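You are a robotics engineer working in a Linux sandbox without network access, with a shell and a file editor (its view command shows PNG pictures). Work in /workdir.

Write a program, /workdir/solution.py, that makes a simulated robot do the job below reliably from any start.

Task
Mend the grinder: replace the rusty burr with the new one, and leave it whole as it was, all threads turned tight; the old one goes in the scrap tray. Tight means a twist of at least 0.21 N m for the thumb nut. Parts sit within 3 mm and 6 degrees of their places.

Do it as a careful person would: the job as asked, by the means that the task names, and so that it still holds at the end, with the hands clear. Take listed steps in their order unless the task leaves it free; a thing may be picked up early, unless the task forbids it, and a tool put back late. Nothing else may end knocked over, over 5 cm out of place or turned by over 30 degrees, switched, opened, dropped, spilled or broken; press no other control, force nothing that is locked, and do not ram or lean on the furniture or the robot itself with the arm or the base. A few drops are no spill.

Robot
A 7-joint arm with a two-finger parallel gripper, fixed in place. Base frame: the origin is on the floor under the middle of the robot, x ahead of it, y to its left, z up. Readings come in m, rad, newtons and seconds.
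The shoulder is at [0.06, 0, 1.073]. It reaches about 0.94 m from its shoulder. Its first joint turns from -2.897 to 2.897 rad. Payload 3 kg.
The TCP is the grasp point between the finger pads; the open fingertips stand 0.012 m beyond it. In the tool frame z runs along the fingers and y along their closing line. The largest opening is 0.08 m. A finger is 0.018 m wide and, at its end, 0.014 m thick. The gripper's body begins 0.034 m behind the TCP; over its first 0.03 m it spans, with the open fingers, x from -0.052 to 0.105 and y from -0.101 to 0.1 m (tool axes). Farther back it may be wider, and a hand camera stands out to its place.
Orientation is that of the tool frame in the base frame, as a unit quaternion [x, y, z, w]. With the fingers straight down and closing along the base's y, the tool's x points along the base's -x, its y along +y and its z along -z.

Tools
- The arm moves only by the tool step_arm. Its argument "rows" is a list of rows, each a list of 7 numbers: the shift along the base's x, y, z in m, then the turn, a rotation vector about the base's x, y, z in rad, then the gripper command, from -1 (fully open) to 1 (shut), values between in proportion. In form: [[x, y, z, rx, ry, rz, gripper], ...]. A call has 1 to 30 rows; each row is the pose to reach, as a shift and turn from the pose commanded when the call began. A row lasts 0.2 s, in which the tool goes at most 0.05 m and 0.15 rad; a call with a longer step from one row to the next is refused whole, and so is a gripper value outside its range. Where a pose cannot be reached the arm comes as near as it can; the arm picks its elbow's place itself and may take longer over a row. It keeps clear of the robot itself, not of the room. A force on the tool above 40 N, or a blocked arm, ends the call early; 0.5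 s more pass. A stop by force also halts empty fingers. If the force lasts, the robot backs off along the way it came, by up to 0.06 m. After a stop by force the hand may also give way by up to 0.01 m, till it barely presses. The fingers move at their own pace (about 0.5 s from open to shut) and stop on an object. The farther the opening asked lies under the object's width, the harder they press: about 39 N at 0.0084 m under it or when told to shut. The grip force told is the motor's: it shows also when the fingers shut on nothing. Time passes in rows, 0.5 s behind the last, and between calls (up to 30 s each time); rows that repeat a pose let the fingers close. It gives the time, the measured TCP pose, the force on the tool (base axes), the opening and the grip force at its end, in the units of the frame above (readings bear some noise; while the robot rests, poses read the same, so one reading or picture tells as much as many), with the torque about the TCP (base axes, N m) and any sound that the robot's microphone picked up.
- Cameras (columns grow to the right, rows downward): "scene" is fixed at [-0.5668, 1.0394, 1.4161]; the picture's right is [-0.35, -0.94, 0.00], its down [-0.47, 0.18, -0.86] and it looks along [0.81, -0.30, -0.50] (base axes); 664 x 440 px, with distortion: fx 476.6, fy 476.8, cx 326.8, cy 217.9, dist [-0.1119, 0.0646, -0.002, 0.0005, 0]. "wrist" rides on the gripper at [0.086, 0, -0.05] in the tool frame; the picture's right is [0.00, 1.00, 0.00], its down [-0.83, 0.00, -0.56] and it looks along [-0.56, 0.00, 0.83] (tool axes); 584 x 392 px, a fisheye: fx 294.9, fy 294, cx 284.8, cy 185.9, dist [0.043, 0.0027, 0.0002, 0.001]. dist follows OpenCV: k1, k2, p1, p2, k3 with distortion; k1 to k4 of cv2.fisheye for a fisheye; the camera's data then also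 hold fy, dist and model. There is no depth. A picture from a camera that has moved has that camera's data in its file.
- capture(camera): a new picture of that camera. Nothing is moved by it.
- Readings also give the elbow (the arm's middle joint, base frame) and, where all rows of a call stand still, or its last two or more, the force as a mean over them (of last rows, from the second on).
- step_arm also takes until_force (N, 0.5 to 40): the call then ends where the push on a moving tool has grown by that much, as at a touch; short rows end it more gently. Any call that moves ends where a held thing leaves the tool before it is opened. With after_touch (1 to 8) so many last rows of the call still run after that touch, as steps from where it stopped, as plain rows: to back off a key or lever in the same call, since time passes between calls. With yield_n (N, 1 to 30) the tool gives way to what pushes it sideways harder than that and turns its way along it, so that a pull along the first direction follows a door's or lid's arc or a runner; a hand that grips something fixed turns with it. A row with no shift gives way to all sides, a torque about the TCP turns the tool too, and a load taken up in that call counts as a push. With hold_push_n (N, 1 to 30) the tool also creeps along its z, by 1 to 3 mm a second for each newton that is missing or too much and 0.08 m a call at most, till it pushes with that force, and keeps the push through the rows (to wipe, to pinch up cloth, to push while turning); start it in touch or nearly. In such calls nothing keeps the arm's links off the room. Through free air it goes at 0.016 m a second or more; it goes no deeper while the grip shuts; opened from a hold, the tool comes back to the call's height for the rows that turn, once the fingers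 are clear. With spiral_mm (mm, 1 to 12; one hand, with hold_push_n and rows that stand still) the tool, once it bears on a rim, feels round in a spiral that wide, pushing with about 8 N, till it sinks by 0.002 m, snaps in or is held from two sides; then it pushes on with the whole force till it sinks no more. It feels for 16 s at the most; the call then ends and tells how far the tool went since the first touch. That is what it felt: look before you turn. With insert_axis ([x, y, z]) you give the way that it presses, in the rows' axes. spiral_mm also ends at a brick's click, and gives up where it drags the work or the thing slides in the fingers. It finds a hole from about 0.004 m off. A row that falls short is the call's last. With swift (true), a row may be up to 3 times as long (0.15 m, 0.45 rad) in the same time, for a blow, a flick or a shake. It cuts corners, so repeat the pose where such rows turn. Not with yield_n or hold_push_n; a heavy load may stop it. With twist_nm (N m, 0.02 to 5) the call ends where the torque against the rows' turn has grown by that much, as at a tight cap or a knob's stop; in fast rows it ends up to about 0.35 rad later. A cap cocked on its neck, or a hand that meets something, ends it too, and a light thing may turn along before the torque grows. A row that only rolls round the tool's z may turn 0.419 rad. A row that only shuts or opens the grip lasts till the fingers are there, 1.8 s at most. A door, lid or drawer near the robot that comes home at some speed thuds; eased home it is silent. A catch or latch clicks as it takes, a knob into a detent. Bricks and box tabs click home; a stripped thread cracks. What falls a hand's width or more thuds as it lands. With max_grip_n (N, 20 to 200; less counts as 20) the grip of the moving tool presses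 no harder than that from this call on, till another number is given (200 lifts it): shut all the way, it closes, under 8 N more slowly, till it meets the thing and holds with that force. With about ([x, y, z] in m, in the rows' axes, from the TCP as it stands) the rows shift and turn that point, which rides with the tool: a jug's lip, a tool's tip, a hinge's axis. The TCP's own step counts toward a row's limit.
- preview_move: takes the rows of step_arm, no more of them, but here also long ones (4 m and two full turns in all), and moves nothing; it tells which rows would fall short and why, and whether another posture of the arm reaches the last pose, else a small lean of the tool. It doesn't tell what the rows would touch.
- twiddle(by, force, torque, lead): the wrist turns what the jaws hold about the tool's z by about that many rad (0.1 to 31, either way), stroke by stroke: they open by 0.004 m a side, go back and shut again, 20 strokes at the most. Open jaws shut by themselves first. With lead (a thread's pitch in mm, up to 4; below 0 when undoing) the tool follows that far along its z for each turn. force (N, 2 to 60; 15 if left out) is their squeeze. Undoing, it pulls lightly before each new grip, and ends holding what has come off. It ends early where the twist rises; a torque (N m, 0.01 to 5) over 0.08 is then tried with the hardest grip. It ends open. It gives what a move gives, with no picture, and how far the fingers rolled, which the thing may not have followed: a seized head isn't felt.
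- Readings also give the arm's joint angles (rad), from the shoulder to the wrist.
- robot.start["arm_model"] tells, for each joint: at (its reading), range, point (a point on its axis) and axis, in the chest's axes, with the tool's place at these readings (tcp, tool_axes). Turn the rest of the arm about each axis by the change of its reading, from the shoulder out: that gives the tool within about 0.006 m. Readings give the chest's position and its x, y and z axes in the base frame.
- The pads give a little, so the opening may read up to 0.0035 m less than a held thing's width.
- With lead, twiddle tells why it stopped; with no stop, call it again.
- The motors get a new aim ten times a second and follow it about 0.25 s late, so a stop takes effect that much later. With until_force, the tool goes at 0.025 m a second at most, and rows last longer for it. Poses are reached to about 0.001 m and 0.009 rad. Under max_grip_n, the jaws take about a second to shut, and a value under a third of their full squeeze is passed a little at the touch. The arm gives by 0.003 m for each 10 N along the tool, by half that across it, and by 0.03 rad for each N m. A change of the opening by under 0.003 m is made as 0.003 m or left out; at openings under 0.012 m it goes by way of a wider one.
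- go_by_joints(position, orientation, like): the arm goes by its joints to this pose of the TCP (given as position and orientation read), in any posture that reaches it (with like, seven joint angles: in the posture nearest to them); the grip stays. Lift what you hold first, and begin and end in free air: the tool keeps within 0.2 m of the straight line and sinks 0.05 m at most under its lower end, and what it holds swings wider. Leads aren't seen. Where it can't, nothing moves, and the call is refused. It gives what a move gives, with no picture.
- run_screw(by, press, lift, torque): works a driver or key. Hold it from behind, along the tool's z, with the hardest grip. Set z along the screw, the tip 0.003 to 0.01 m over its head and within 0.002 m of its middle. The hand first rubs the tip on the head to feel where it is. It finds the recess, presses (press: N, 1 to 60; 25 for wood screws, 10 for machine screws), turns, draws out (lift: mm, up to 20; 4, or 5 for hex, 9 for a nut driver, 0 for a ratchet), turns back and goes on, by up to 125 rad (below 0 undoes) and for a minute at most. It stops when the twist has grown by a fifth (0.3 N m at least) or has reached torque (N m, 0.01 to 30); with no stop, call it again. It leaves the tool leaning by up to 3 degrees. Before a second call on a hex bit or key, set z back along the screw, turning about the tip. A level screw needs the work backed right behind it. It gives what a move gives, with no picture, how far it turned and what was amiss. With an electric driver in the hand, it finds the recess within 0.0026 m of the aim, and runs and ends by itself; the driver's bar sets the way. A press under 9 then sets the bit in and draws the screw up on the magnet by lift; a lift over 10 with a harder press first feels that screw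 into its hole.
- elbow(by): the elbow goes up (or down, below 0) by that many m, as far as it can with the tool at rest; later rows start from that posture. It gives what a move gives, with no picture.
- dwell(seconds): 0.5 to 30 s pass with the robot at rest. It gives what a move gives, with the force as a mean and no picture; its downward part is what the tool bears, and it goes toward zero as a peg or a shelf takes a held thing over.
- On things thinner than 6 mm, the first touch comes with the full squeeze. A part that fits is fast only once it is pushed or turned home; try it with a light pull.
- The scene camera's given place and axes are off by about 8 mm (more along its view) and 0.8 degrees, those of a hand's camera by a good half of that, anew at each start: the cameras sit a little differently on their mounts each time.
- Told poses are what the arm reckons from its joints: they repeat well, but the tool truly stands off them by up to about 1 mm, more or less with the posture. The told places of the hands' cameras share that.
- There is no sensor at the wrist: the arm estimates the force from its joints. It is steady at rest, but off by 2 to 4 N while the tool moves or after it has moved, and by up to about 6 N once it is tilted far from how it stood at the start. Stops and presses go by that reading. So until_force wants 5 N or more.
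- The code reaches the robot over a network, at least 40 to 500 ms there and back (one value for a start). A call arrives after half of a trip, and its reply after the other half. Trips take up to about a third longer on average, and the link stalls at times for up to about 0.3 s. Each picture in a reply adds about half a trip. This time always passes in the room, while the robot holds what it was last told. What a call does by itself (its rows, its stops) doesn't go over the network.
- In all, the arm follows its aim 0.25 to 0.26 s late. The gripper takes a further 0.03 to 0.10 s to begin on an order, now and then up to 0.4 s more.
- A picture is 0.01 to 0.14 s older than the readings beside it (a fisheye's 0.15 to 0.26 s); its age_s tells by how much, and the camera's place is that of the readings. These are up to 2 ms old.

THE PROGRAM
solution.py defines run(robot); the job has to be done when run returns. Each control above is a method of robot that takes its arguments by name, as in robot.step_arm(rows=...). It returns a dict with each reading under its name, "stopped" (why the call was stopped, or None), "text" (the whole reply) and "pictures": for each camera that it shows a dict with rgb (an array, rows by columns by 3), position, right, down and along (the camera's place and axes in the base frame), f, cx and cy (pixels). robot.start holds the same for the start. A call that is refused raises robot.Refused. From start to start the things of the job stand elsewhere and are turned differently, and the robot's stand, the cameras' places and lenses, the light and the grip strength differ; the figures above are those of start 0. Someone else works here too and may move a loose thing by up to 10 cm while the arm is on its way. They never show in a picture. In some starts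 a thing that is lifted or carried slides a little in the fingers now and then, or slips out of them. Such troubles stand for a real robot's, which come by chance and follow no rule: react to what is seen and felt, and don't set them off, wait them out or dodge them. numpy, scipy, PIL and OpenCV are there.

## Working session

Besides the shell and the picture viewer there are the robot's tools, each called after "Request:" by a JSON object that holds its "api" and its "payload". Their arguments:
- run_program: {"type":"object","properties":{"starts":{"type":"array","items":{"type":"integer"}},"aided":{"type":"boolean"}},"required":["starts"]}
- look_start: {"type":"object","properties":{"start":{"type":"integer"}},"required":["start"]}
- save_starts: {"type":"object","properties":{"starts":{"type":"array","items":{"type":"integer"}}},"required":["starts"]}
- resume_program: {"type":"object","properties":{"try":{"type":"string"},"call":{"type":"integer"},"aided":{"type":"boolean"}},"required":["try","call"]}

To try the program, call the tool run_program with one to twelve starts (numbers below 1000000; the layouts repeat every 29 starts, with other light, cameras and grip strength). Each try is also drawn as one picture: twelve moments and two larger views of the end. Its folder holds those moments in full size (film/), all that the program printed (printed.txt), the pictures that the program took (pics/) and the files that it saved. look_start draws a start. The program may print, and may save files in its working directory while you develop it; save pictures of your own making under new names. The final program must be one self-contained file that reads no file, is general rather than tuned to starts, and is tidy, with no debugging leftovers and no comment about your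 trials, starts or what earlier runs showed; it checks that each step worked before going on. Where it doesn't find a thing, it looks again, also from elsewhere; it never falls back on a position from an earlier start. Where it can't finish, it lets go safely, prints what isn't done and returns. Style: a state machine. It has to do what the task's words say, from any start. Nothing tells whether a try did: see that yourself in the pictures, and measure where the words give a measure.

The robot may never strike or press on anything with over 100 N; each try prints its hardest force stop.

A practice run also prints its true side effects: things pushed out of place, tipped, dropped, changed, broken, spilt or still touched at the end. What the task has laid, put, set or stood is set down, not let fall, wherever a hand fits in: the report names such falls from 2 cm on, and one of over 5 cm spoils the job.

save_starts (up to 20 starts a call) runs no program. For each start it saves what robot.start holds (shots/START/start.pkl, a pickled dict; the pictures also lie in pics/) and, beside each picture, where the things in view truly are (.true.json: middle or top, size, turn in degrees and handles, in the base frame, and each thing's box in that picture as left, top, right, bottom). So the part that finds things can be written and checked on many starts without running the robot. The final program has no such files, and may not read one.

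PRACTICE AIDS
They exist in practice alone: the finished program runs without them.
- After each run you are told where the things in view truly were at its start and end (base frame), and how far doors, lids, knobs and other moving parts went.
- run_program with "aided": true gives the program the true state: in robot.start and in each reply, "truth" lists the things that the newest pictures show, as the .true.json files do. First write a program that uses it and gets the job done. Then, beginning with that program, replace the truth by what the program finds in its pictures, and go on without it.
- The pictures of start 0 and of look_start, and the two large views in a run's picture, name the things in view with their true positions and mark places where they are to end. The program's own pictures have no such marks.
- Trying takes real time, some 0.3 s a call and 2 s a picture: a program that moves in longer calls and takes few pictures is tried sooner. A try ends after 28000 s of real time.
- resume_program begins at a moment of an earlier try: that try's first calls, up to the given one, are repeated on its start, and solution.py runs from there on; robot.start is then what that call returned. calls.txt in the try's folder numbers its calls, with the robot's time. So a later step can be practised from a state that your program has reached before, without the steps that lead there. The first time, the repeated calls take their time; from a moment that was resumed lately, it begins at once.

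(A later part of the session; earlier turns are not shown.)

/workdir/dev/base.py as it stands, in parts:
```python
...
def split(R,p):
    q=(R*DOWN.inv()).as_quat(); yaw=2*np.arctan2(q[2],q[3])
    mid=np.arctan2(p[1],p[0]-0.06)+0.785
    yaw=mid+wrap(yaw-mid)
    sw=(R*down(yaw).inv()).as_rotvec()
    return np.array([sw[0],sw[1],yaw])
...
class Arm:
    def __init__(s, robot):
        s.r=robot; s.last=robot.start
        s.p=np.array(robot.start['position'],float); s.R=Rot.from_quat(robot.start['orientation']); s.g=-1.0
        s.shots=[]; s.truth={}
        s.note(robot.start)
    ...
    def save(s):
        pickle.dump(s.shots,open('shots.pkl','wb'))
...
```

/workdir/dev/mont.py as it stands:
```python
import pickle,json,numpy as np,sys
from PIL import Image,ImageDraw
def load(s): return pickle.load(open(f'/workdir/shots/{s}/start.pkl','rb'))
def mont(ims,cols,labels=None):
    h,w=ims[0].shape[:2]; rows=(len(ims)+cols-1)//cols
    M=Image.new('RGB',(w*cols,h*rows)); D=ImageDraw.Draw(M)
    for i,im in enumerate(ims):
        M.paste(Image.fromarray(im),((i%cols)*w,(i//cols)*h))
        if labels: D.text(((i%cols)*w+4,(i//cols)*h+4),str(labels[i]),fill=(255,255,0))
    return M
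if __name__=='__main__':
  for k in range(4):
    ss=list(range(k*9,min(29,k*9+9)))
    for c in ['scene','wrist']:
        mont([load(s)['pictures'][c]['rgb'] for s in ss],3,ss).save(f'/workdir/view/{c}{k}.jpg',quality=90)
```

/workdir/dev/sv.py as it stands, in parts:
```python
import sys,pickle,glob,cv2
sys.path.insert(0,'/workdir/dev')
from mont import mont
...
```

Request:
{"api": "run_program", "payload": {"starts": [1,2,5,8,9,10,12,16,21,25,26,28], "aided": true}}

```text
start 1: the program ran to its end; ended at 29 s after 22 calls; force stops 0; side effects: none; picture: runs/010_start1/film.png
truly, at the start (base frame, m): hand grinder body middle [0.311, 0.595, 0.81], turned -77.0 degrees; new burr middle [0.412, 0.451, 0.743], turned -91.0 degrees; ring burr middle [0.311, 0.595, 0.82], turned -77.0 degrees; bean hopper middle [0.311, 0.595, 0.852], turned -77.0 degrees; grinder crank middle [0.32, 0.553, 0.895], turned -77.0 degrees; thumb nut middle [0.311, 0.595, 0.898], turned -77.0 degrees; rusty burr middle [0.311, 0.595, 0.819], turned -77.0 degrees; mill scrap top [0.139, 0.73, 0.724], turned -47.0 degrees; grinder parts board middle [0.561, 0.45, 0.73], turned -46.0 degrees
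truly, at the end (base frame, m): hand grinder body middle [0.311, 0.595, 0.81], turned -77.0 degrees; new burr middle [0.412, 0.451, 0.743], turned -91.0 degrees; ring burr middle [0.311, 0.595, 0.82], turned -77.0 degrees; bean hopper middle [0.311, 0.595, 0.852], turned -77.0 degrees; grinder crank middle [0.32, 0.553, 0.895], turned -77.0 degrees; thumb nut middle [0.311, 0.595, 0.898], turned -77.0 degrees; mill scrap top [0.139, 0.73, 0.724], turned -47.0 degrees; grinder parts board middle [0.561, 0.45, 0.73], turned -46.0 degrees; scrap tray middle [0.139, 0.73, 0.734], turned -47.0 degrees
[1.037, 0.431, 0.15, 1.815, -0.08, 0.901, 1.051]
[0.805, 0.459, 0.41, 1.815, -0.229, 0.913, -0.454]
[0.569, 0.529, 0.682, 1.806, -0.407, 0.946, -1.948]

start 2: the program ran to its end; ended at 33 s after 22 calls; force stops 0; side effects: none; picture: runs/010_start2/film.png
truly, at the start (base frame, m): hand grinder body middle [0.372, 0.536, 0.81], turned -34.0 degrees; new burr middle [0.486, 0.611, 0.735], turned 92.0 degrees; ring burr middle [0.372, 0.536, 0.82], turned -34.0 degrees; bean hopper middle [0.372, 0.536, 0.852], turned -34.0 degrees; grinder crank middle [0.408, 0.512, 0.895], turned -34.0 degrees; thumb nut middle [0.372, 0.536, 0.898], turned -34.0 degrees; rusty burr middle [0.372, 0.536, 0.819], turned -34.0 degrees; mill scrap top [0.352, 0.752, 0.724], turned -31.0 degrees
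truly, at the end (base frame, m): hand grinder body middle [0.372, 0.536, 0.81], turned -34.0 degrees; new burr middle [0.486, 0.611, 0.735], turned 92.0 degrees; ring burr middle [0.372, 0.536, 0.82], turned -34.0 degrees; bean hopper middle [0.372, 0.536, 0.852], turned -34.0 degrees; grinder crank middle [0.408, 0.512, 0.895], turned -34.0 degrees; thumb nut middle [0.372, 0.536, 0.898], turned -34.0 degrees; rusty burr middle [0.372, 0.536, 0.819], turned -34.0 degrees; mill scrap top [0.352, 0.752, 0.724], turned -31.0 degrees; scrap tray middle [0.352, 0.752, 0.734], turned -31.0 degrees; grinder parts board middle [0.741, 0.457, 0.73], turned -56.0 degrees
[0.915, 0.358, 0.138, 1.929, -0.061, 0.857, 1.038]
[0.691, 0.382, 0.379, 1.923, -0.18, 0.871, -0.483]
[0.454, 0.435, 0.637, 1.918, -0.325, 0.894, -1.986]

start 5: the program ran to its end; ended at 30 s after 22 calls; force stops 0; side effects: none; picture: runs/010_start5/film.png
truly, at the start (base frame, m): hand grinder body middle [0.325, 0.46, 0.81], turned -132.0 degrees; new burr middle [0.668, 0.336, 0.743], turned -74.0 degrees; ring burr middle [0.325, 0.46, 0.82], turned -132.0 degrees; bean hopper middle [0.325, 0.46, 0.852], turned -132.0 degrees; grinder crank middle [0.296, 0.428, 0.895], turned -132.0 degrees; thumb nut middle [0.325, 0.46, 0.898], turned -132.0 degrees; rusty burr middle [0.325, 0.46, 0.819], turned -132.0 degrees; mill scrap top [0.28, 0.711, 0.724], turned -22.0 degrees
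truly, at the end (base frame, m): hand grinder body middle [0.325, 0.46, 0.81], turned -132.0 degrees; new burr middle [0.668, 0.336, 0.743], turned -74.0 degrees; ring burr middle [0.325, 0.46, 0.82], turned -132.0 degrees; bean hopper middle [0.325, 0.46, 0.852], turned -132.0 degrees; grinder crank middle [0.296, 0.428, 0.895], turned -132.0 degrees; thumb nut middle [0.325, 0.46, 0.898], turned -132.0 degrees; mill scrap top [0.28, 0.711, 0.724], turned -22.0 degrees; grinder parts board middle [0.734, 0.386, 0.73], turned -70.0 degrees
[0.794, 0.126, 0.255, 2.269, -0.044, 0.75, 1.028]
[0.672, 0.133, 0.377, 2.265, -0.073, 0.757, -0.546]
[0.618, 0.136, 0.433, 2.265, -0.086, 0.757, -2.136]

start 8: the program ran to its end; ended at 34 s after 22 calls; force stops 0; side effects: none; picture: runs/010_start8/film.png
truly, at the start (base frame, m): hand grinder body middle [0.65, 0.529, 0.81], turned -90.0 degrees; new burr middle [0.808, 0.145, 0.743], turned 178.0 degrees; ring burr middle [0.65, 0.529, 0.82], turned -90.0 degrees; bean hopper middle [0.65, 0.529, 0.852], turned -90.0 degrees; grinder crank middle [0.649, 0.486, 0.895], turned -90.0 degrees; thumb nut middle [0.65, 0.529, 0.898], turned -90.0 degrees; mill scrap top [0.433, 0.44, 0.724], turned -31.0 degrees
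truly, at the end (base frame, m): hand grinder body middle [0.65, 0.529, 0.81], turned -90.0 degrees; new burr middle [0.808, 0.145, 0.743], turned 178.0 degrees; ring burr middle [0.65, 0.529, 0.82], turned -90.0 degrees; bean hopper middle [0.65, 0.529, 0.852], turned -90.0 degrees; grinder crank middle [0.649, 0.486, 0.895], turned -90.0 degrees; thumb nut middle [0.65, 0.529, 0.898], turned -90.0 degrees; mill scrap top [0.433, 0.44, 0.724], turned -31.0 degrees; grinder parts board middle [0.87, 0.17, 0.73], turned -54.0 degrees
[0.682, 0.822, 0.077, 1.157, -0.059, 1.164, 1.023]
[0.524, 0.845, 0.328, 1.154, -0.265, 1.183, -0.482]
[0.38, 0.899, 0.567, 1.147, -0.464, 1.216, -2.002]

start 9: the program ran to its end; ended at 34 s after 22 calls; force stops 0; side effects: none; picture: runs/010_start9/film.png
truly, at the start (base frame, m): hand grinder body middle [0.708, 0.041, 0.81], turned -46.0 degrees; new burr middle [0.54, -0.222, 0.739], turned 95.0 degrees; ring burr middle [0.708, 0.041, 0.82], turned -46.0 degrees; bean hopper middle [0.708, 0.041, 0.852], turned -46.0 degrees; grinder crank middle [0.738, 0.01, 0.895], turned -46.0 degrees; thumb nut middle [0.708, 0.041, 0.898], turned -46.0 degrees; mill scrap top [0.638, 0.247, 0.724], turned -87.0 degrees
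truly, at the end (base frame, m): hand grinder body middle [0.708, 0.041, 0.81], turned -46.0 degrees; new burr middle [0.54, -0.222, 0.739], turned 95.0 degrees; ring burr middle [0.708, 0.041, 0.82], turned -46.0 degrees; bean hopper middle [0.708, 0.041, 0.852], turned -46.0 degrees; grinder crank middle [0.738, 0.01, 0.895], turned -46.0 degrees; thumb nut middle [0.708, 0.041, 0.898], turned -46.0 degrees; mill scrap top [0.638, 0.247, 0.724], turned -87.0 degrees; grinder parts board middle [0.702, -0.239, 0.73], turned -88.0 degrees
[0.59, 0.515, -0.597, 1.789, 0.354, 0.946, 0.777]
[0.339, 0.456, -0.307, 1.798, 0.169, 0.913, -0.709]
[0.12, 0.44, -0.063, 1.796, 0.035, 0.913, -2.222]

start 10: the program ran to its end; ended at 30 s after 22 calls; force stops 0; side effects: none; picture: runs/010_start10/film.png
truly, at the start (base frame, m): hand grinder body middle [0.387, 0.454, 0.81], turned -8.0 degrees; new burr middle [0.537, 0.333, 0.739], turned 70.0 degrees; ring burr middle [0.387, 0.454, 0.82], turned -8.0 degrees; bean hopper middle [0.387, 0.454, 0.852], turned -8.0 degrees; grinder crank middle [0.429, 0.448, 0.895], turned -8.0 degrees; thumb nut middle [0.387, 0.454, 0.898], turned -8.0 degrees; rusty burr middle [0.387, 0.454, 0.819], turned -8.0 degrees; mill scrap top [0.363, 0.675, 0.724], turned -83.0 degrees
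truly, at the end (base frame, m): hand grinder body middle [0.387, 0.454, 0.81], turned -8.0 degrees; new burr middle [0.537, 0.333, 0.739], turned 70.0 degrees; ring burr middle [0.387, 0.454, 0.82], turned -8.0 degrees; bean hopper middle [0.387, 0.454, 0.852], turned -8.0 degrees; grinder crank middle [0.429, 0.448, 0.895], turned -8.0 degrees; thumb nut middle [0.387, 0.454, 0.898], turned -8.0 degrees; mill scrap top [0.363, 0.675, 0.724], turned -83.0 degrees; grinder parts board middle [0.698, 0.378, 0.73], turned -60.0 degrees; scrap tray middle [0.363, 0.675, 0.734], turned -83.0 degrees
[0.974, 0.199, -0.028, 2.162, 0.009, 0.782, 0.993]
[0.866, 0.199, 0.084, 2.162, -0.026, 0.784, -0.578]
[0.684, 0.206, 0.267, 2.162, -0.079, 0.784, -2.147]

start 12: the program ran to its end; ended at 31 s after 22 calls; force stops 0; side effects: none; picture: runs/010_start12/film.png
truly, at the start (base frame, m): hand grinder body middle [0.519, 0.641, 0.81], turned -4.0 degrees; new burr middle [0.611, 0.387, 0.743], turned -101.0 degrees; ring burr middle [0.519, 0.641, 0.82], turned -4.0 degrees; bean hopper middle [0.519, 0.641, 0.852], turned -4.0 degrees; grinder crank middle [0.561, 0.638, 0.895], turned -4.0 degrees; thumb nut middle [0.519, 0.641, 0.898], turned -4.0 degrees; rusty burr middle [0.519, 0.641, 0.819], turned -4.0 degrees; mill scrap top [0.312, 0.746, 0.724], turned -55.0 degrees
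truly, at the end (base frame, m): hand grinder body middle [0.519, 0.641, 0.81], turned -4.0 degrees; new burr middle [0.611, 0.387, 0.743], turned -101.0 degrees; ring burr middle [0.519, 0.641, 0.82], turned -4.0 degrees; bean hopper middle [0.519, 0.641, 0.852], turned -4.0 degrees; grinder crank middle [0.561, 0.638, 0.895], turned -4.0 degrees; thumb nut middle [0.519, 0.641, 0.898], turned -4.0 degrees; grinder parts board middle [0.734, 0.434, 0.73], turned -47.0 degrees
[1.073, 0.826, -0.192, 1.164, 0.152, 1.164, 0.932]
[0.89, 0.815, 0.091, 1.169, -0.075, 1.157, -0.567]
[0.745, 0.846, 0.323, 1.152, -0.262, 1.183, -2.084]

start 16: the program ran to its end; ended at 34 s after 22 calls; force stops 0; side effects: none; picture: runs/010_start16/film.png
truly, at the start (base frame, m): hand grinder body middle [0.548, 0.005, 0.81], turned -98.0 degrees; new burr middle [0.571, -0.215, 0.743], turned -34.0 degrees; ring burr middle [0.548, 0.005, 0.82], turned -98.0 degrees; bean hopper middle [0.548, 0.005, 0.852], turned -98.0 degrees; grinder crank middle [0.542, -0.038, 0.895], turned -98.0 degrees; thumb nut middle [0.548, 0.005, 0.898], turned -98.0 degrees; mill scrap top [0.625, 0.244, 0.724], turned -112.0 degrees; scrap tray middle [0.625, 0.244, 0.734], turned -112.0 degrees
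truly, at the end (base frame, m): hand grinder body middle [0.548, 0.005, 0.81], turned -98.0 degrees; new burr middle [0.571, -0.215, 0.743], turned -34.0 degrees; ring burr middle [0.548, 0.005, 0.82], turned -98.0 degrees; bean hopper middle [0.548, 0.005, 0.852], turned -98.0 degrees; grinder crank middle [0.542, -0.038, 0.895], turned -98.0 degrees; thumb nut middle [0.548, 0.005, 0.898], turned -98.0 degrees; mill scrap top [0.625, 0.244, 0.724], turned -112.0 degrees; grinder parts board middle [0.625, -0.244, 0.73], turned -105.0 degrees
[0.382, 0.012, -0.372, 2.417, 0.003, 0.712, 0.995]
[0.346, 0.012, -0.337, 2.416, 0.01, 0.716, -0.613]
[0.311, 0.009, -0.302, 2.419, 0.007, 0.71, -2.208]

start 21: the program ran to its end; ended at 36 s after 22 calls; force stops 0; side effects: none; picture: runs/010_start21/film.png
truly, at the start (base frame, m): hand grinder body middle [0.502, 0.586, 0.81], turned 24.0 degrees; new burr middle [0.575, 0.484, 0.735], turned -76.0 degrees; ring burr middle [0.502, 0.586, 0.82], turned 24.0 degrees; bean hopper middle [0.502, 0.586, 0.852], turned 24.0 degrees; grinder crank middle [0.541, 0.603, 0.895], turned 24.0 degrees; thumb nut middle [0.502, 0.586, 0.898], turned 24.0 degrees; mill scrap top [0.325, 0.663, 0.724], turned -69.0 degrees
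truly, at the end (base frame, m): hand grinder body middle [0.502, 0.586, 0.81], turned 24.0 degrees; new burr middle [0.575, 0.484, 0.735], turned -76.0 degrees; ring burr middle [0.502, 0.586, 0.82], turned 24.0 degrees; bean hopper middle [0.502, 0.586, 0.852], turned 24.0 degrees; grinder crank middle [0.541, 0.603, 0.895], turned 24.0 degrees; thumb nut middle [0.502, 0.586, 0.898], turned 24.0 degrees; mill scrap top [0.325, 0.663, 0.724], turned -69.0 degrees; grinder parts board middle [0.749, 0.318, 0.73], turned -71.0 degrees; scrap tray middle [0.325, 0.663, 0.734], turned -69.0 degrees
[0.775, 0.717, 0.206, 1.354, -0.15, 1.084, 1.073]
[0.595, 0.761, 0.461, 1.344, -0.349, 1.115, -0.424]
[0.442, 0.841, 0.703, 1.321, -0.548, 1.176, -1.937]

start 25: the program ran to its end; ended at 32 s after 22 calls; force stops 0; side effects: none; picture: runs/010_start25/film.png
truly, at the start (base frame, m): hand grinder body middle [0.272, 0.659, 0.81], turned -37.0 degrees; new burr middle [0.131, 0.712, 0.735], turned 108.0 degrees; ring burr middle [0.272, 0.659, 0.82], turned -37.0 degrees; bean hopper middle [0.272, 0.659, 0.852], turned -37.0 degrees; grinder crank middle [0.306, 0.633, 0.895], turned -37.0 degrees; thumb nut middle [0.272, 0.659, 0.898], turned -37.0 degrees; mill scrap top [0.024, 0.775, 0.724], turned -39.0 degrees; grinder parts board middle [0.537, 0.541, 0.73], turned -18.0 degrees
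truly, at the end (base frame, m): hand grinder body middle [0.272, 0.659, 0.81], turned -37.0 degrees; new burr middle [0.131, 0.712, 0.735], turned 108.0 degrees; ring burr middle [0.272, 0.659, 0.82], turned -37.0 degrees; bean hopper middle [0.272, 0.659, 0.852], turned -37.0 degrees; grinder crank middle [0.306, 0.633, 0.895], turned -37.0 degrees; thumb nut middle [0.272, 0.659, 0.898], turned -37.0 degrees; rusty burr middle [0.272, 0.659, 0.819], turned -37.0 degrees; mill scrap top [0.024, 0.775, 0.724], turned -39.0 degrees; scrap tray middle [0.024, 0.775, 0.734], turned -39.0 degrees; leaflet middle [0.088, 1.129, 0.853], turned -32.0 degrees
[1.138, 0.571, 0.147, 1.59, -0.093, 0.988, 1.052]
[0.941, 0.602, 0.389, 1.585, -0.262, 1.007, -0.452]
[0.73, 0.679, 0.665, 1.574, -0.468, 1.052, -1.937]

start 26: the program ran to its end; ended at 33 s after 22 calls; force stops 0; side effects: none; picture: runs/010_start26/film.png
truly, at the start (base frame, m): hand grinder body middle [0.398, 0.419, 0.81], turned 30.0 degrees; new burr middle [0.604, 0.439, 0.74], turned 122.0 degrees; ring burr middle [0.398, 0.419, 0.82], turned 30.0 degrees; bean hopper middle [0.398, 0.419, 0.852], turned 30.0 degrees; grinder crank middle [0.435, 0.441, 0.895], turned 30.0 degrees; thumb nut middle [0.398, 0.419, 0.898], turned 30.0 degrees; rusty burr middle [0.398, 0.419, 0.819], turned 30.0 degrees; mill scrap top [0.301, 0.635, 0.724], turned -24.0 degrees
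truly, at the end (base frame, m): hand grinder body middle [0.398, 0.419, 0.81], turned 30.0 degrees; new burr middle [0.604, 0.439, 0.74], turned 122.0 degrees; ring burr middle [0.398, 0.419, 0.82], turned 30.0 degrees; bean hopper middle [0.398, 0.419, 0.852], turned 30.0 degrees; grinder crank middle [0.435, 0.441, 0.895], turned 30.0 degrees; thumb nut middle [0.398, 0.419, 0.898], turned 30.0 degrees; rusty burr middle [0.398, 0.419, 0.819], turned 30.0 degrees; mill scrap top [0.301, 0.635, 0.724], turned -24.0 degrees; grinder parts board middle [0.695, 0.347, 0.73], turned -52.0 degrees; scrap tray middle [0.301, 0.635, 0.734], turned -24.0 degrees
[0.546, 0.152, 0.347, 2.241, -0.073, 0.759, 1.051]
[0.415, 0.162, 0.48, 2.238, -0.108, 0.766, -0.518]
[0.264, 0.178, 0.634, 2.238, -0.152, 0.77, -2.087]

start 28: the program ran to its end; ended at 34 s after 22 calls; force stops 0; side effects: none; picture: runs/010_start28/film.png
truly, at the start (base frame, m): hand grinder body middle [0.352, 0.742, 0.81], turned 30.0 degrees; new burr middle [0.503, 0.579, 0.743], turned -155.0 degrees; ring burr middle [0.352, 0.742, 0.82], turned 30.0 degrees; bean hopper middle [0.352, 0.742, 0.852], turned 30.0 degrees; grinder crank middle [0.389, 0.763, 0.895], turned 30.0 degrees; thumb nut middle [0.352, 0.742, 0.898], turned 30.0 degrees; mill scrap top [0.082, 0.762, 0.724], turned -63.0 degrees
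truly, at the end (base frame, m): hand grinder body middle [0.352, 0.742, 0.81], turned 30.0 degrees; new burr middle [0.503, 0.579, 0.743], turned -155.0 degrees; ring burr middle [0.352, 0.742, 0.82], turned 30.0 degrees; bean hopper middle [0.352, 0.742, 0.852], turned 30.0 degrees; grinder crank middle [0.389, 0.763, 0.895], turned 30.0 degrees; thumb nut middle [0.352, 0.742, 0.898], turned 30.0 degrees; mill scrap top [0.082, 0.762, 0.724], turned -63.0 degrees; grinder parts board middle [0.563, 0.549, 0.73], turned -28.0 degrees
[1.375, 0.836, -0.281, 1.161, 0.223, 1.175, 0.901]
[1.215, 0.815, -0.026, 1.166, 0.016, 1.159, -0.602]
[1.049, 0.829, 0.232, 1.162, -0.187, 1.169, -2.117]
```

```bash
cd /workdir; mkdir -p src data; for d in runs/010_*; do cp $d/shots.pkl data/cal_${d##*start}.pkl; done; cp runs/003_start0/shots.pkl data/e1.pkl; cp runs/007_start17/shots.pkl data/e3.pkl; cp runs/009_start17/shots.pkl data/e4.pkl
cat > src/10_geom.py <<'E'
"""Replace the rusty burr of a hand coffee grinder.

The job is a state machine (class Job).  Every part is located by fitting its
outline to pictures of the hand camera, and every step is checked by sight,
by the opening of the jaws or by the force before the next one begins.
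"""
import cv2
import numpy as np
from scipy import ndimage
from scipy.spatial.transform import Rotation as Rot

MM = 0.001
DEG = np.pi / 180
UP = np.array([0.0, 0.0, 1.0])
FINGERS_DOWN = Rot.from_quat([0, 1, 0, 0])


# ---------------------------------------------------------------- geometry

def wrap(angle, period=2 * np.pi):
    return (angle + period / 2) % period - period / 2


def heading(angle):
    return np.array([np.cos(angle), np.sin(angle), 0.0])


def length(v):
    return np.linalg.norm(v, axis=-1)


def at_height(point, z):
    return np.array([point[0], point[1], z])


def spin(angle):
    return Rot.from_rotvec(UP * angle)


def hand_turn(yaw, lean=0.0):
    """Tool orientation: fingers down, leaned so that the camera rises."""
    return spin(yaw) * FINGERS_DOWN * Rot.from_rotvec([0, lean, 0])


class Pose:
    """A rigid transform."""

    def __init__(self, p=(0, 0, 0), r=None):
        self.p = np.array(p, float)
        self.r = Rot.identity() if r is None else r
        self.m = self.r.as_matrix()

    def __call__(self, points):
        return np.asarray(points) @ self.m.T + self.p

    def __mul__(self, other):
        return Pose(self(other.p), self.r * other.r)

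    def local(self, points):
        return (np.asarray(points) - self.p) @ self.m

    def inv(self):
        return Pose(-self.p @ self.m, self.r.inv())

    def moved(self, shift, turn=(0, 0, 0)):
        return Pose(self.p + shift, Rot.from_rotvec(turn) * self.r)

    def raised(self, by):
        return Pose(self.p + UP * by, self.r)

    def at(self, z):
        return Pose(at_height(self.p, z), self.r)

    @property
    def axis(self):
        return self.m[:, 2]

    @property
    def tilt(self):
        return np.arccos(np.clip(self.m[2, 2], -1, 1))

    @property
    def yaw(self):
        return np.arctan2(self.m[1, 0], self.m[0, 0])


E
cat > src/20_shapes.py <<'E'
# ------------------------------------------------------------------ shapes

class Shape:
    """Edges and solids of a thing.  Sizes are given in mm from its foot."""

    def __init__(self):
        self.points = np.zeros((0, 3))
        self.tangents = np.zeros((0, 3))
        self.boxes, self.cones, self.limbs = [], [], []

    def _edge(self, points, tangents):
        self.points = np.vstack([self.points, points * MM])
        self.tangents = np.vstack([self.tangents, tangents])
        return self

    def circle(self, radius, z, count, x=0.0):
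        a = (np.arange(count) + 0.5) * 2 * np.pi / count
        c, s = np.cos(a), np.sin(a)
        return self._edge(np.c_[x + radius * c, radius * s, z + 0 * a], np.c_[-s, c, 0 * a])

    def line(self, start, end, count):
        way = np.subtract(end, start, dtype=float)
        along = (np.arange(count)[:, None] + 1) / (count + 1)
        return self._edge(start + along * way, np.tile(way / length(way), (count, 1)))

    def rails(self, x0, x1, half, z, count):
        return self.line((x0, -half, z), (x1, -half, z), count).line((x1, half, z), (x0, half, z), count)

    def rectangle(self, half_x, half_y, z, count):
        self.rails(-half_x, half_x, half_y, z, count)
        self.line((half_x, -half_y, z), (half_x, half_y, z), count)
        return self.line((-half_x, half_y, z), (-half_x, -half_y, z), count)

    def box(self, low, high):
        self.boxes.append((np.array(low) * MM, np.array(high) * MM))
        return self

    def cone(self, z0, z1, r0, r1, x=0.0, limb=0):
        """A solid of revolution; limb is the number of edge points on each flank."""
        self.cones.append(np.array([z0, z1, r0, r1, x]) * MM)
        self.limbs.append(limb)
        return self

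    def joined(self, other, lift):
        """A new shape: this one with the other standing lift (m) above its foot."""
        both = Shape()
        both.points = np.vstack([self.points, other.points + UP * lift])
        both.tangents = np.vstack([self.tangents, other.tangents])
        both.boxes = self.boxes + [(a + UP * lift, b + UP * lift) for a, b in other.boxes]
        both.cones = self.cones + [c + [lift, lift, 0, 0, 0] for c in other.cones]
        both.limbs = self.limbs + other.limbs
        return both

    def contains(self, points, margin=0.0):
        x, y, z = points[..., 0], points[..., 1], points[..., 2]
        hit = np.zeros(x.shape, bool)
        for low, high in self.boxes:
            a, b = low - margin, high + margin
            hit |= (x > a[0]) & (x < b[0]) & (y > a[1]) & (y < b[1]) & (z > a[2]) & (z < b[2])
        for z0, z1, r0, r1, cx in self.cones:
            radius = r0 + (r1 - r0) * np.clip((z - z0) / (z1 - z0), 0, 1) + margin
            hit |= (z > z0 - margin) & (z < z1 + margin) & ((x - cx) ** 2 + y * y < radius ** 2)
        return hit

    def skin(self, gap):
        """Points spread over the surface of the solids."""
        cloud = []
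        for low, high in self.boxes:
            axes = [np.linspace(a, b, int((b - a) / gap) + 2) for a, b in zip(low, high)]
            grid = np.stack(np.meshgrid(*axes), -1).reshape(-1, 3)
            cloud.append(grid[((grid == low) | (grid == high)).any(1)])
        for z0, z1, r0, r1, cx in self.cones:
            a = np.linspace(0, 2 * np.pi, 4 * int(2 + 1.6 * max(r0, r1) / gap), endpoint=False)
            for t in np.linspace(0, 1, int((z1 - z0) / gap) + 2):
                r = r0 + t * (r1 - r0)
                cloud.append(np.c_[cx + r * np.cos(a), r * np.sin(a), z0 + t * (z1 - z0) + 0 * a])
        return np.vstack(cloud)

    def outline(self, eye):
        """Edge points and tangents, with the flanks as they are seen from eye."""
        points, tangents = [self.points], [self.tangents]
        for (z0, z1, r0, r1, cx), count in zip(self.cones, self.limbs):
            away = np.hypot(eye[0] - cx, eye[1])
            cosine = (r0 + (r1 - r0) * (eye[2] - z0) / (z1 - z0)) / max(away, 1e-9)
            if count == 0 or abs(cosine) > 0.7:
                continue
            for side in (-1, 1):
                out = heading(np.arctan2(eye[1], eye[0] - cx) + side * np.arccos(cosine))
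                start, way = out * r0 + [cx, 0, z0], out * (r1 - r0) + UP * (z1 - z0)
                points.append(start + (np.arange(count)[:, None] + 0.5) / count * way)
                tangents.append(np.tile(way / length(way), (count, 1)))
        return np.vstack(points), np.vstack(tangents)


def hand_shape(opening):
    """The gripper with its camera, in the tool frame."""
    half = opening / 2 / MM
    shape = (Shape().box((-22, -102, -60), (22, 102, -35)).box((-30, -102, -105), (30, 102, -60))
             .box((-53, -16, -95), (-22, 16, -55)).box((88, -14, -85), (112, 14, -50))
             .cone(-260, -105, 55, 46))
    for side in (-1, 1):
        for inner, outer, z0, z1, width in ((0, 15, -10, 12, 10), (5, 21, -20, -10, 10), (10, 27, -35, -20, 11)):
            y = sorted([side * (half + inner), side * (half + outer)])
            shape.box((-width, y[0], z0), (width, y[1], z1))
    return shape


E
cat > src/30_vision.py <<'E'
# ------------------------------------------------------------------ vision

class Mount:
    """How a camera truly sits, as a shift and a turn from its told pose."""

    def __init__(self):
        self.error = np.zeros(6)


class View:
    """A picture with its camera; tool and opening tell what the hand hides."""

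    def __init__(self, picture, mount=None, tool=None, opening=0.0):
        self.rgb = np.asarray(picture["rgb"])[..., :3].astype(np.float32)
        axes = np.array([picture["right"], picture["down"], picture["along"]], float).T
        self.told = Pose(picture["position"], Rot.from_matrix(axes))
        self.focal = np.array([picture["f"], picture.get("fy", picture["f"])])
        self.centre = np.array([picture["cx"], picture["cy"]])
        self.dist = np.r_[picture.get("dist", []), np.zeros(5)]
        self.fisheye = picture.get("model") == "fisheye"
        self.mount = mount or Mount()
        self.tool = tool
        self.hand = [] if tool is None else [(hand_shape(opening), tool)]
        soft = cv2.GaussianBlur(self.rgb, (0, 0), 0.7)
        self.dx = cv2.Scharr(soft, cv2.CV_32F, 1, 0) / 32
        self.dy = cv2.Scharr(soft, cv2.CV_32F, 0, 1) / 32
        self.level = cv2.GaussianBlur(self.rgb.mean(2), (0, 0), 2.0)

    def camera(self, change=0.0):
        error = self.mount.error + change
        return self.told * Pose(error[:3], Rot.from_rotvec(error[3:]))

    def project(self, points, camera=None):
        q = (camera or self.camera()).local(points)
        k = self.dist
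        if self.fisheye:
            r = np.maximum(np.hypot(q[..., 0], q[..., 1]), 1e-9)
            t = np.arctan2(r, q[..., 2])
            s = t * t
            flat = q[..., :2] * (t * (1 + s * (k[0] + s * (k[1] + s * (k[2] + s * k[3])))) / r)[..., None]
        else:
            depth = np.maximum(q[..., 2], 1e-3)
            x, y = q[..., 0] / depth, q[..., 1] / depth
            s = np.minimum(x * x + y * y, 1.5)
            gain = 1 + s * (k[0] + s * (k[1] + s * k[4]))
            flat = np.stack([x * gain + 2 * k[2] * x * y + k[3] * (s + 2 * x * x),
                             y * gain + k[2] * (s + 2 * y * y) + 2 * k[3] * x * y], -1)
        return flat * self.focal + self.centre

    def shows(self, pixels, border=4):
        size = np.array(self.rgb.shape[1::-1])
        return ((pixels > border) & (pixels < size - 1 - border)).all(-1)

    def edge_points(self, shape, pose, others=()):
        """Visible outline points of a shape, with their pixels and normals."""
        camera = self.camera()
        points, tangents = shape.outline(pose.local(camera.p))
        world = pose(points)
        sight = camera.p - world
        far = length(sight)[:, None]
        steps = np.minimum(np.r_[2:20:2, 20:150:5] * MM, far - 0.025)
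        rays = world[:, None] + (sight / far)[:, None] * steps[..., None]
        hidden = shape.contains(pose.local(rays), -0.4 * MM).any(1)
        for other, place in [*others, *self.hand]:
            hidden |= other.contains(place.local(rays), 0.8 * MM).any(1)
        pixels = self.project(world, camera)
        way = self.project(pose(points + tangents * 1e-4), camera) - pixels
        normals = way[:, ::-1] * [1, -1] / np.maximum(length(way), 1e-9)[:, None]
        keep = ~hidden & self.shows(pixels)
        return points[keep], pixels[keep], normals[keep]

    def contrast(self, pixels, normals):
        """Strength of the edges across the normals; 1 is a faint edge."""
        across = (sample(self.dx, pixels) * normals[..., :1] + sample(self.dy, pixels) * normals[..., 1:])
        return length(across) / (1.5 + 0.035 * sample(self.level, pixels))

    def nearest_edges(self, pixels, normals, reach):
        """Offset and strength of the best edge along each normal."""
        offsets = np.arange(-reach - 1, reach + 1.01, 0.5)
        profile = self.contrast(pixels[:, None] + normals[:, None] * offsets[:, None], normals[:, None])
        left, mid, right = profile[:, :-4], profile[:, 2:-2], profile[:, 4:]
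        peak = (mid >= profile[:, 1:-3]) & (mid > profile[:, 3:-1])
        worth = peak * np.sqrt(mid) * np.exp(-0.7 * (offsets[2:-2] / reach) ** 2)
        rows, best = np.arange(len(pixels)), worth.argmax(1)
        a, b, c = left[rows, best], mid[rows, best], right[rows, best]
        fine = np.clip(0.5 * (c - a) / np.maximum(2 * b - a - c, 1e-6), -0.6, 0.6)
        return offsets[2:-2][best] + fine, b * peak[rows, best]


def sample(image, pixels):
    grid = np.clip(pixels, -9, 9999).astype(np.float32)
    return cv2.remap(image, grid[..., 0], grid[..., 1], cv2.INTER_LINEAR, borderMode=cv2.BORDER_REPLICATE)


E
cat > dev/lib.py <<'E'
import glob,pickle,sys,time
sys.path.insert(0,'/workdir/dev')
from mont import mont
for f in sorted(glob.glob('/workdir/src/*.py')): exec(compile(open(f).read(),f,'exec'))
np.set_printoptions(precision=2,suppress=True,linewidth=170)
def loadshots(f,mount=None):
    S=pickle.load(open(f,'rb')); mount=mount or Mount(); V=[]
    for s in S:
        w=s['pic']['model']=='fisheye'
        v=View(s['pic'],mount if w else None,Pose(s['p'],Rot.from_quat(s['q'])) if w else None,s['op']); v.tag=s['tag']; v.truth=s.get('truth'); v.s=s; V.append(v)
    return V,mount
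def overlay(v,items,size=480,half=None,centre=None,gamma=0.75):
    px=np.vstack([v.edge_points(s,p,[x for x in items if x[0] is not s])[1] for s,p in items])
    if centre is None: c=(px.max(0)+px.min(0))/2 if len(px) else np.array([292,196.])
    else: c=v.project(np.array(centre))
    half=half or (np.ptp(px,axis=0).max()/2+10 if len(px) else 196); k=size/2/half
    M=np.array([[k,0,size/2-k*c[0]],[0,k,size/2-k*c[1]]])
    im=cv2.warpAffine((255*(v.rgb/255)**gamma).astype(np.uint8),M,(size,size),flags=cv2.INTER_CUBIC)
    for u in px*k+M[:,2]: cv2.circle(im,(int(u[0]*4),int(u[1]*4)),5,(0,255,255),-1,cv2.LINE_AA,2)
    return im
def show(ims,cols,labels=None,name='m'): mont(ims,cols,labels).save(f'/workdir/view/{name}.jpg',quality=90)
E
cat > dev/t1.py <<'E'
from lib import *
V,m=loadshots('/workdir/data/cal_2.pkl')
def G():
    body=Shape().rectangle(57.5,57.5,84,20).box((-57.5,-57.5,78),(57.5,57.5,84)).rectangle(62.5,62.5,8,10).box((-52,-52,0),(52,52,78))
    hop=Shape().circle(48,44,60).circle(45,44,60).cone(0,14,29,29).cone(14,44,29,48).rails(-44,-12,4,44,6)
    crank=Shape().rectangle(11,11,13,4).box((-11,-11,0),(11,11,13)).rails(11,75,6,4,14).box((11,-6,0),(94,6,4)).cone(4,20,6,13,84,3).cone(20,36,13,13,84,3)
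    nut=Shape().circle(11.8,18,30).cone(0,16,14,14)
    return body.joined(hop,.108).joined(crank,.156).joined(nut,.169)
t=V[3].truth['thumb nut']; P=Pose([*t['centre'][:2],.72],spin(t['yaw']*DEG))
show([overlay(v,[(G(),P)],600) for v in V[3:9]],3)
E
cd dev; python3 t1.py
```

```text
(no output)
```

View /workdir/view/m.jpg

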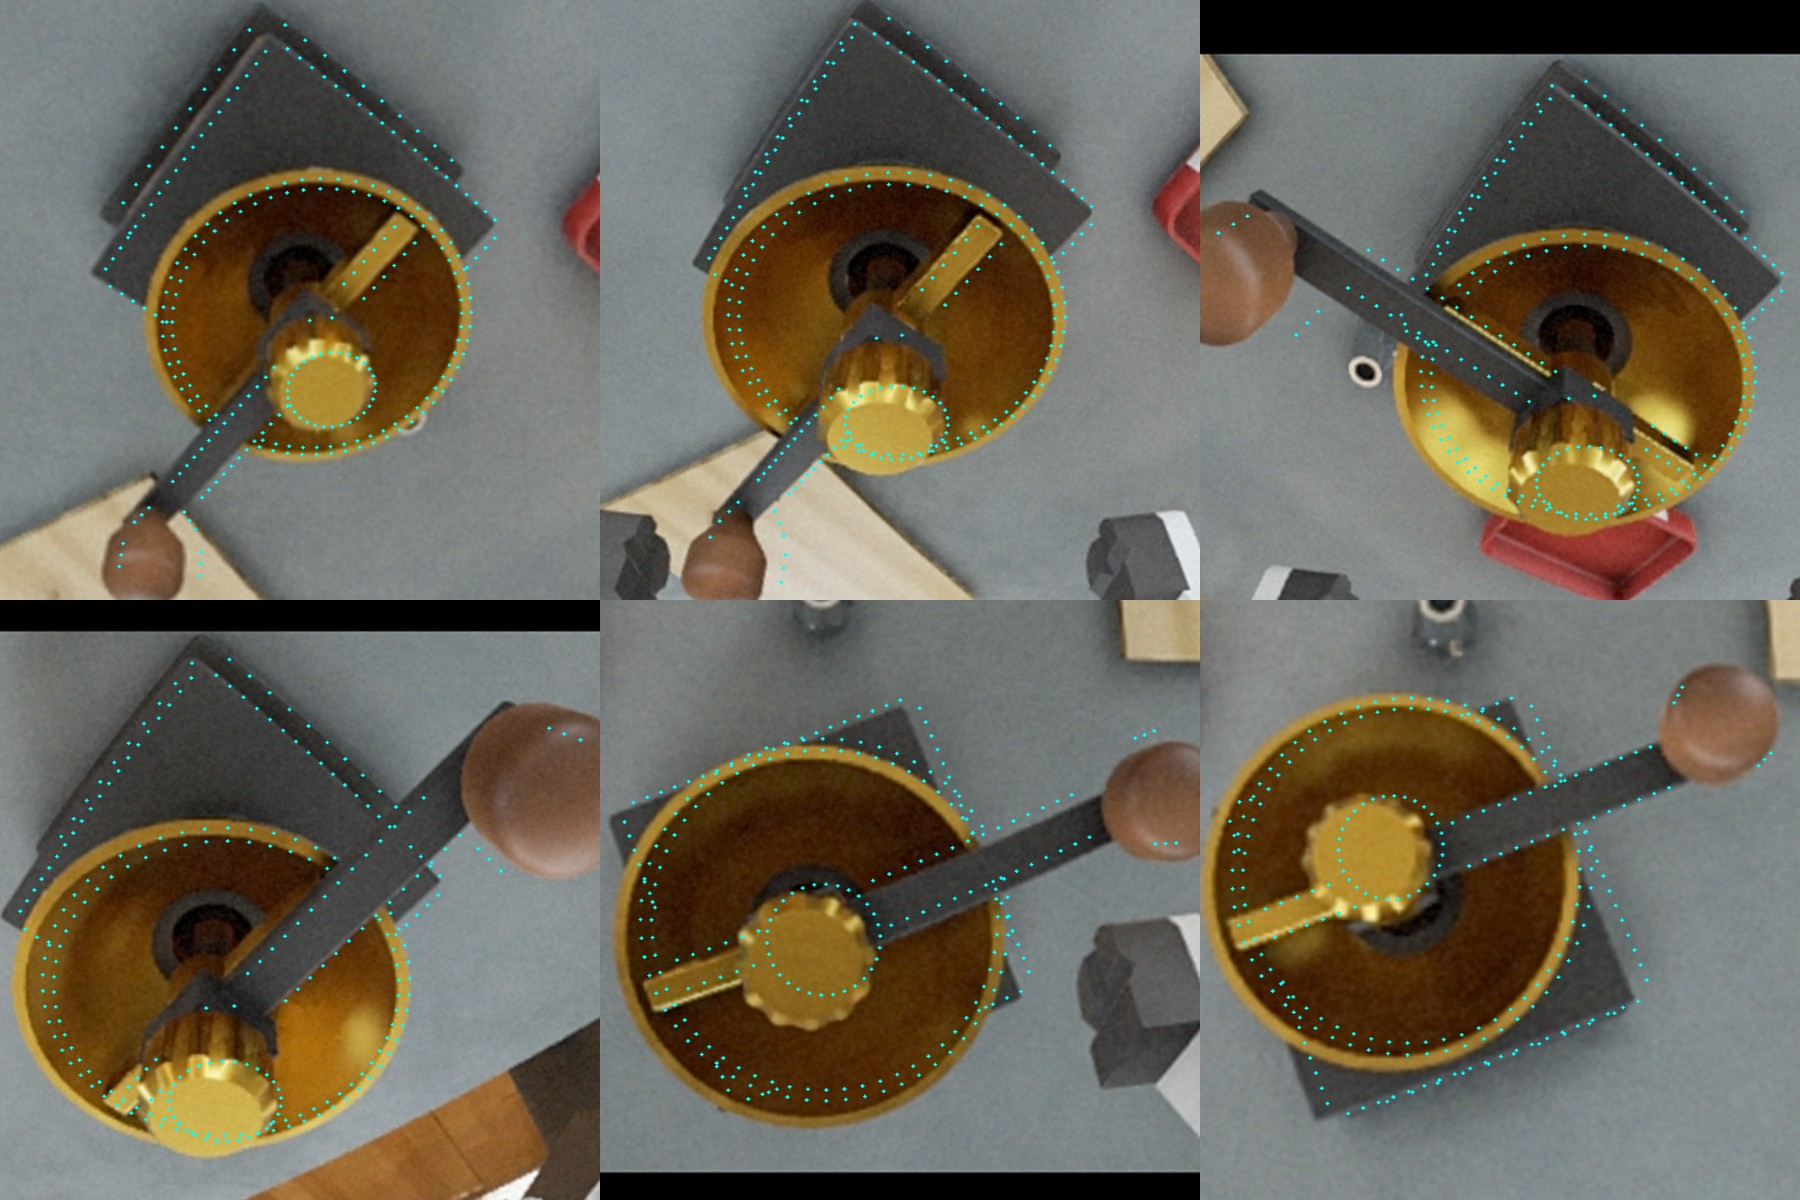

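```bash
cd /workdir; python3 - <<'E'
s=open('src/30_vision.py').read()
s=s.replace('''    def nearest_edges(''','''    @cached_property
    def edge_maps(self):
        """For each of twelve directions, how surely an edge lies at or beside a pixel."""
        xx, xy, yy = ((a * b).sum(2) for a, b in ((self.dx, self.dx), (self.dx, self.dy), (self.dy, self.dy)))
        maps = []
        for angle in np.arange(12) * np.pi / 12:
            c, s = float(np.cos(angle)), float(np.sin(angle))
            power = np.maximum(c * c * xx + 2 * c * s * xy + s * s * yy, 0)
            strength = np.sqrt(power) / (1.5 + 0.035 * self.level)
            sure = np.clip((strength - 0.6) / (strength + 0.8), 0, 1) * (power / (xx + yy + 1e-3)) ** 4
            sure = 0.3 * sure + 0.7 * cv2.dilate(sure, np.ones((3, 3), np.uint8))
            sure[[0, -1]] = sure[:, [0, -1]] = 0
            maps.append(sure * 255)
        return np.array(maps, np.uint8)

    def nearest_edges(''')
s+='''def search(views, shape, guesses, span, others=(), keep=1):
    """Slide each guess sideways by up to span; give the best (score, pose) pairs."""
    found = []
    for guess in guesses:
        step = 2.0 * min(length(v.camera().p - guess.p) / v.focal[0] for v in views)
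        ticks = np.arange(-int(span / step), int(span / step) + 1) * step
        shifts = np.stack(np.meshgrid(ticks, ticks), -1).reshape(-1, 2).astype(np.float32)
        total, count = np.zeros(len(shifts)), 8
        for view in views:
            points, pixels, normals = view.edge_points(shape, guess, others)
            slope = np.array([view.project(guess(points) + d) - view.project(guess(points) - d)
                              for d in np.eye(3)[:2] * 5 * MM], np.float32) / (10 * MM)
            rows, columns = view.level.shape
            u = np.clip(shifts @ slope[..., 0] + (pixels[:, 0] + 0.5), 0, columns - 1).astype(int)
            v = np.clip(shifts @ slope[..., 1] + (pixels[:, 1] + 0.5), 0, rows - 1).astype(int)
            way = np.round(np.arctan2(normals[:, 1], normals[:, 0]) * 12 / np.pi).astype(int) % 12
            total += view.edge_maps[way, v, u].sum(1) / 255
            count += len(points)
        found.append((total.max() / count, guess.moved([*shifts[total.argmax()], 0])))
    return sorted(found, key=lambda pair: -pair[0])[:keep]


def match_edges(view, shape, pose, reach, others=()):
    """Pair outline points with edges: (points, pixels, normals, weights, offsets)."""
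    points, pixels, normals = view.edge_points(shape, pose, others)
    if len(points) == 0:
        return points, pixels, normals, np.zeros(0), np.zeros(0)
    offsets, strength = view.nearest_edges(pixels, normals, reach)
    return points, pixels + normals * offsets[:, None], normals, np.clip((strength - 0.6) / 0.9, 0, 1), offsets


def adjust(views, matches, base, state, slack, scale):
    """Robust least squares over a pose's change (6) and the camera mount's (6)."""
    def misses(x):
        pose = base.moved(x[:3], x[3:6])
        return np.concatenate([((view.project(pose(m[0]), view.camera(x[6:])) - m[1]) * m[2]).sum(1)
                               for view, m in zip(views, matches)])

    free = np.flatnonzero(slack)
    trust = np.concatenate([m[3] for m in matches])
    miss = misses(state)
    slopes = np.array([misses(state + 1e-5 * np.eye(12)[i]) - miss for i in free]).T / 1e-5 * slack[free]
    step = np.zeros(len(free))
    for width in (3 * scale, 2 * scale, scale, scale, scale):
        weight = 2 * trust / (1 + ((miss + slopes @ step) / width) ** 2) ** 2
        step = -np.linalg.solve(slopes.T * weight @ slopes + np.eye(len(free)),
                                slopes.T @ (weight * miss) + state[free] / slack[free])
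    state = state.copy()
    state[free] += step * slack[free]
    return state


def agreement(matches):
    """The share of the outline that lies on edges."""
    return sum((m[3] * (np.abs(m[4]) < 0.9)).sum() for m in matches) / (4 + sum(len(m[3]) for m in matches))


def refine(views, shape, guess, slack, others=(), reaches=(4, 2.5, 1.5, 1.5)):
    """Fit a pose to the edges; slack is how far each of its six numbers may go."""
    state, pose, slack = np.zeros(12), guess, np.r_[slack, np.zeros(6)]
    for reach in reaches:
        matches = [match_edges(view, shape, pose, reach, others) for view in views]
        state = adjust(views, matches, guess, state, slack, reach / 2)
        pose = guess.moved(state[:3], state[3:6])
    return agreement([match_edges(view, shape, pose, 1.5, others) for view in views]), pose


def locate(views, shape, guesses, span, slack, others=(), keep=2):
    """Search round the guesses and refine: gives (agreement, pose)."""
    fits = [refine(views, shape, pose, slack, others) for _, pose in search(views, shape, guesses, span, others, keep)]
    return max(fits, key=lambda pair: pair[0])


def calibrate(views, shape, guess):
    """Find the camera's mount and a standing thing's pose together."""
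    mount, matches = views[0].mount, []
    for view in views:
        heights = [guess.raised(dz * MM) for dz in range(-12, 13, 3)]
        _, pose = locate([view], shape, heights, 24 * MM, [9 * MM] * 3 + [DEG, DEG, 5 * DEG])
        matches.append(match_edges(view, shape, pose, 1.5))
    slack = np.array([20 * MM] * 3 + [0, 0, 9 * DEG] + [8 * MM] * 3 + [DEG] * 3)
    state, known, pose = np.zeros(12), mount.error.copy(), guess
    for scale in (20, 4, 1.5, 0.8, 0.8):
        mount.error = known
        state = adjust(views, matches, guess, state, slack, scale)
        mount.error, pose = known + state[6:], guess.moved(state[:3], state[3:6])
        if scale < 4:
            matches = [match_edges(view, shape, pose, 2.0) for view in views]
    return agreement(matches), pose


'''
open('src/30_vision.py','w').write(s)
s=open('src/10_geom.py').read().replace('import cv2\n','from functools import cached_property\n\nimport cv2\n');open('src/10_geom.py','w').write(s)
E
cat > dev/t1.py <<'E'
from lib import *
names='plate platez base basez ro ri rimz brw brz nutr armw armz hub'.split()
d0=np.array([57.5,84,62.5,8,48,45,44,4,43,11.5,6,4,11.])
def G(d):
    plate,platez,base,basez,ro,ri,rimz,brw,brz,nutr,armw,armz,hub=d
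    body=Shape().rectangle(plate,plate,platez,20).box((-57,-57,78),(57,57,83.5)).rectangle(base,base,basez,6).box((-52,-52,0),(52,52,78))
    hop=Shape().circle(ro,rimz,60).circle(ri,rimz,60).cone(0,14,29,29).cone(14,30,29,42).cone(30,43,42,48).rails(-44,-12,brw,brz,6)
    crank=Shape().rectangle(hub,hub,13,2).box((-11,-11,0),(11,11,13)).rails(11,75,armw,armz,14).box((11,-6,0),(94,6,4)).cone(4,20,6,13,84).cone(20,36,13,13,84)
    nut=Shape().circle(nutr,18,30).cone(0,17,14,14)
    return body.joined(hop,.108).joined(crank,.156).joined(nut,.169)
def dimfit(V,Gf,d,P,others=()):
    S=Gf(d); J=[];R=[];W=[]
    for v in V:
        m=match_edges(v,S,P,2.0,others)
        D=length(S.points[None]-m[0][:,None]); ok=D.min(1)<1e-9; idx=D.argmin(1)[ok]
        f=lambda S_:((v.project(P(S_.points[idx]))-m[1][ok])*m[2][ok]).sum(1)
        r=f(S); J.append(np.array([f(Gf(d+0.01*e))-r for e in np.eye(len(d))]).T/0.01); R.append(r); W.append(m[3][ok])
    return np.vstack(J),np.concatenate(R),np.concatenate(W)
def solve(J,R,W):
    x=np.zeros(J.shape[1])
    for w in (2,1,.7,.7):
        w=W/(1+((R+J@x)/w)**2)**2; x=-np.linalg.solve(J.T*w@J+np.eye(len(x))*.1,J.T@(w*R))
    return x
if __name__=='__main__':
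  d=d0
  for it in range(3):
    A=[]
    for f in sorted(glob.glob('/workdir/data/cal_*.pkl')):
        V,m=loadshots(f); t0=time.time()
        t=V[3].truth['thumb nut']; P=Pose([*t['centre'][:2],.72],spin(t['yaw']*DEG))
        q,Q=calibrate(V[3:9],G(d),P)
        A.append(dimfit(V[3:9],G,d,Q))
        if it==2: print(f[-10:],'%.2f'%q,(Q.p-P.p)/MM,'%.1f'%((Q.yaw-P.yaw)/DEG),m.error[:3]/MM,m.error[3:]/DEG,'%.2f'%np.median(abs(A[-1][1])),'%.1fs'%(time.time()-t0))
    d=d+solve(*[np.concatenate(x) for x in zip(*A)]); print(dict(zip(names,d.round(2).tolist())))
  show([overlay(v,[(G(d),Q)],600) for v in V[3:9]],3)
E
cd dev; python3 t1.py
```

```text
{'plate': 56.97, 'platez': 82.96, 'base': 62.54, 'basez': 7.11, 'ro': 48.17, 'ri': 44.86, 'rimz': 44.05, 'brw': 4.27, 'brz': 42.57, 'nutr': 11.21, 'armw': 6.06, 'armz': 3.56, 'hub': 11.0}
{'plate': 56.41, 'platez': 80.49, 'base': 62.59, 'basez': 6.49, 'ro': 48.18, 'ri': 44.84, 'rimz': 44.16, 'brw': 4.31, 'brz': 42.59, 'nutr': 11.1, 'armw': 6.09, 'armz': 3.41, 'hub': 11.0}
/cal_1.pkl 0.80 [ 0.26 -0.38  0.69] -0.7 [3.21 2.85 1.21] [ 0.22 -0.6   0.51] 0.38 0.6s
cal_10.pkl 0.86 [-0.22  0.66  0.12] -0.8 [ 4.55 -2.04 10.82] [0.07 0.5  0.46] 0.34 0.6s
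cal_12.pkl 0.87 [-0.73  0.38  0.42] -0.5 [-1.06  1.97  5.23] [ 0.32 -0.01  0.17] 0.28 0.6s
cal_16.pkl 0.85 [-0.6  -0.31  5.51] -0.9 [ 2.45  1.9  -9.23] [ 0.32 -0.56  0.99] 0.35 0.6s
/cal_2.pkl 0.86 [0.12 0.16 0.83] -0.3 [ 3.11 -1.8  10.41] [-0.21  0.28  0.01] 0.29 0.5s
cal_21.pkl 0.81 [-1.4   0.72 -0.16] -0.3 [ 0.47 -1.95 -0.33] [-0.01 -0.66 -0.15] 0.39 0.6s
cal_25.pkl 0.77 [0.36 0.18 2.5 ] 0.2 [ 1.59 -1.73 -4.29] [-0.11  0.33  0.23] 0.38 0.6s
cal_26.pkl 0.86 [0.18 0.51 0.84] -0.2 [ 0.32 -4.65 -1.15] [-0.14 -0.27  0.22] 0.31 0.6s
cal_28.pkl 0.90 [-0.4  -0.2   0.67] -0.1 [-8.33 -2.   -8.23] [-0.04 -0.02  0.3 ] 0.23 0.6s
/cal_5.pkl 0.79 [0.24 0.84 0.42] 0.1 [0.39 0.43 8.54] [-0.07  0.24 -0.2 ] 0.39 0.6s
/cal_8.pkl 0.89 [-0.8   0.47  0.74] -0.2 [-0.05 -0.74 -6.52] [-0.04  0.65  0.16] 0.27 0.5s
/cal_9.pkl 0.89 [0.05 0.7  0.44] -0.5 [-2.79  1.93  5.  ] [0.31 0.26 0.03] 0.30 0.6s
{'plate': 55.75, 'platez': 78.37, 'base': 62.47, 'basez': 6.09, 'ro': 48.17, 'ri': 44.82, 'rimz': 44.26, 'brw': 4.32, 'brz': 42.68, 'nutr': 11.07, 'armw': 6.09, 'armz': 3.35, 'hub': 11.0}
```

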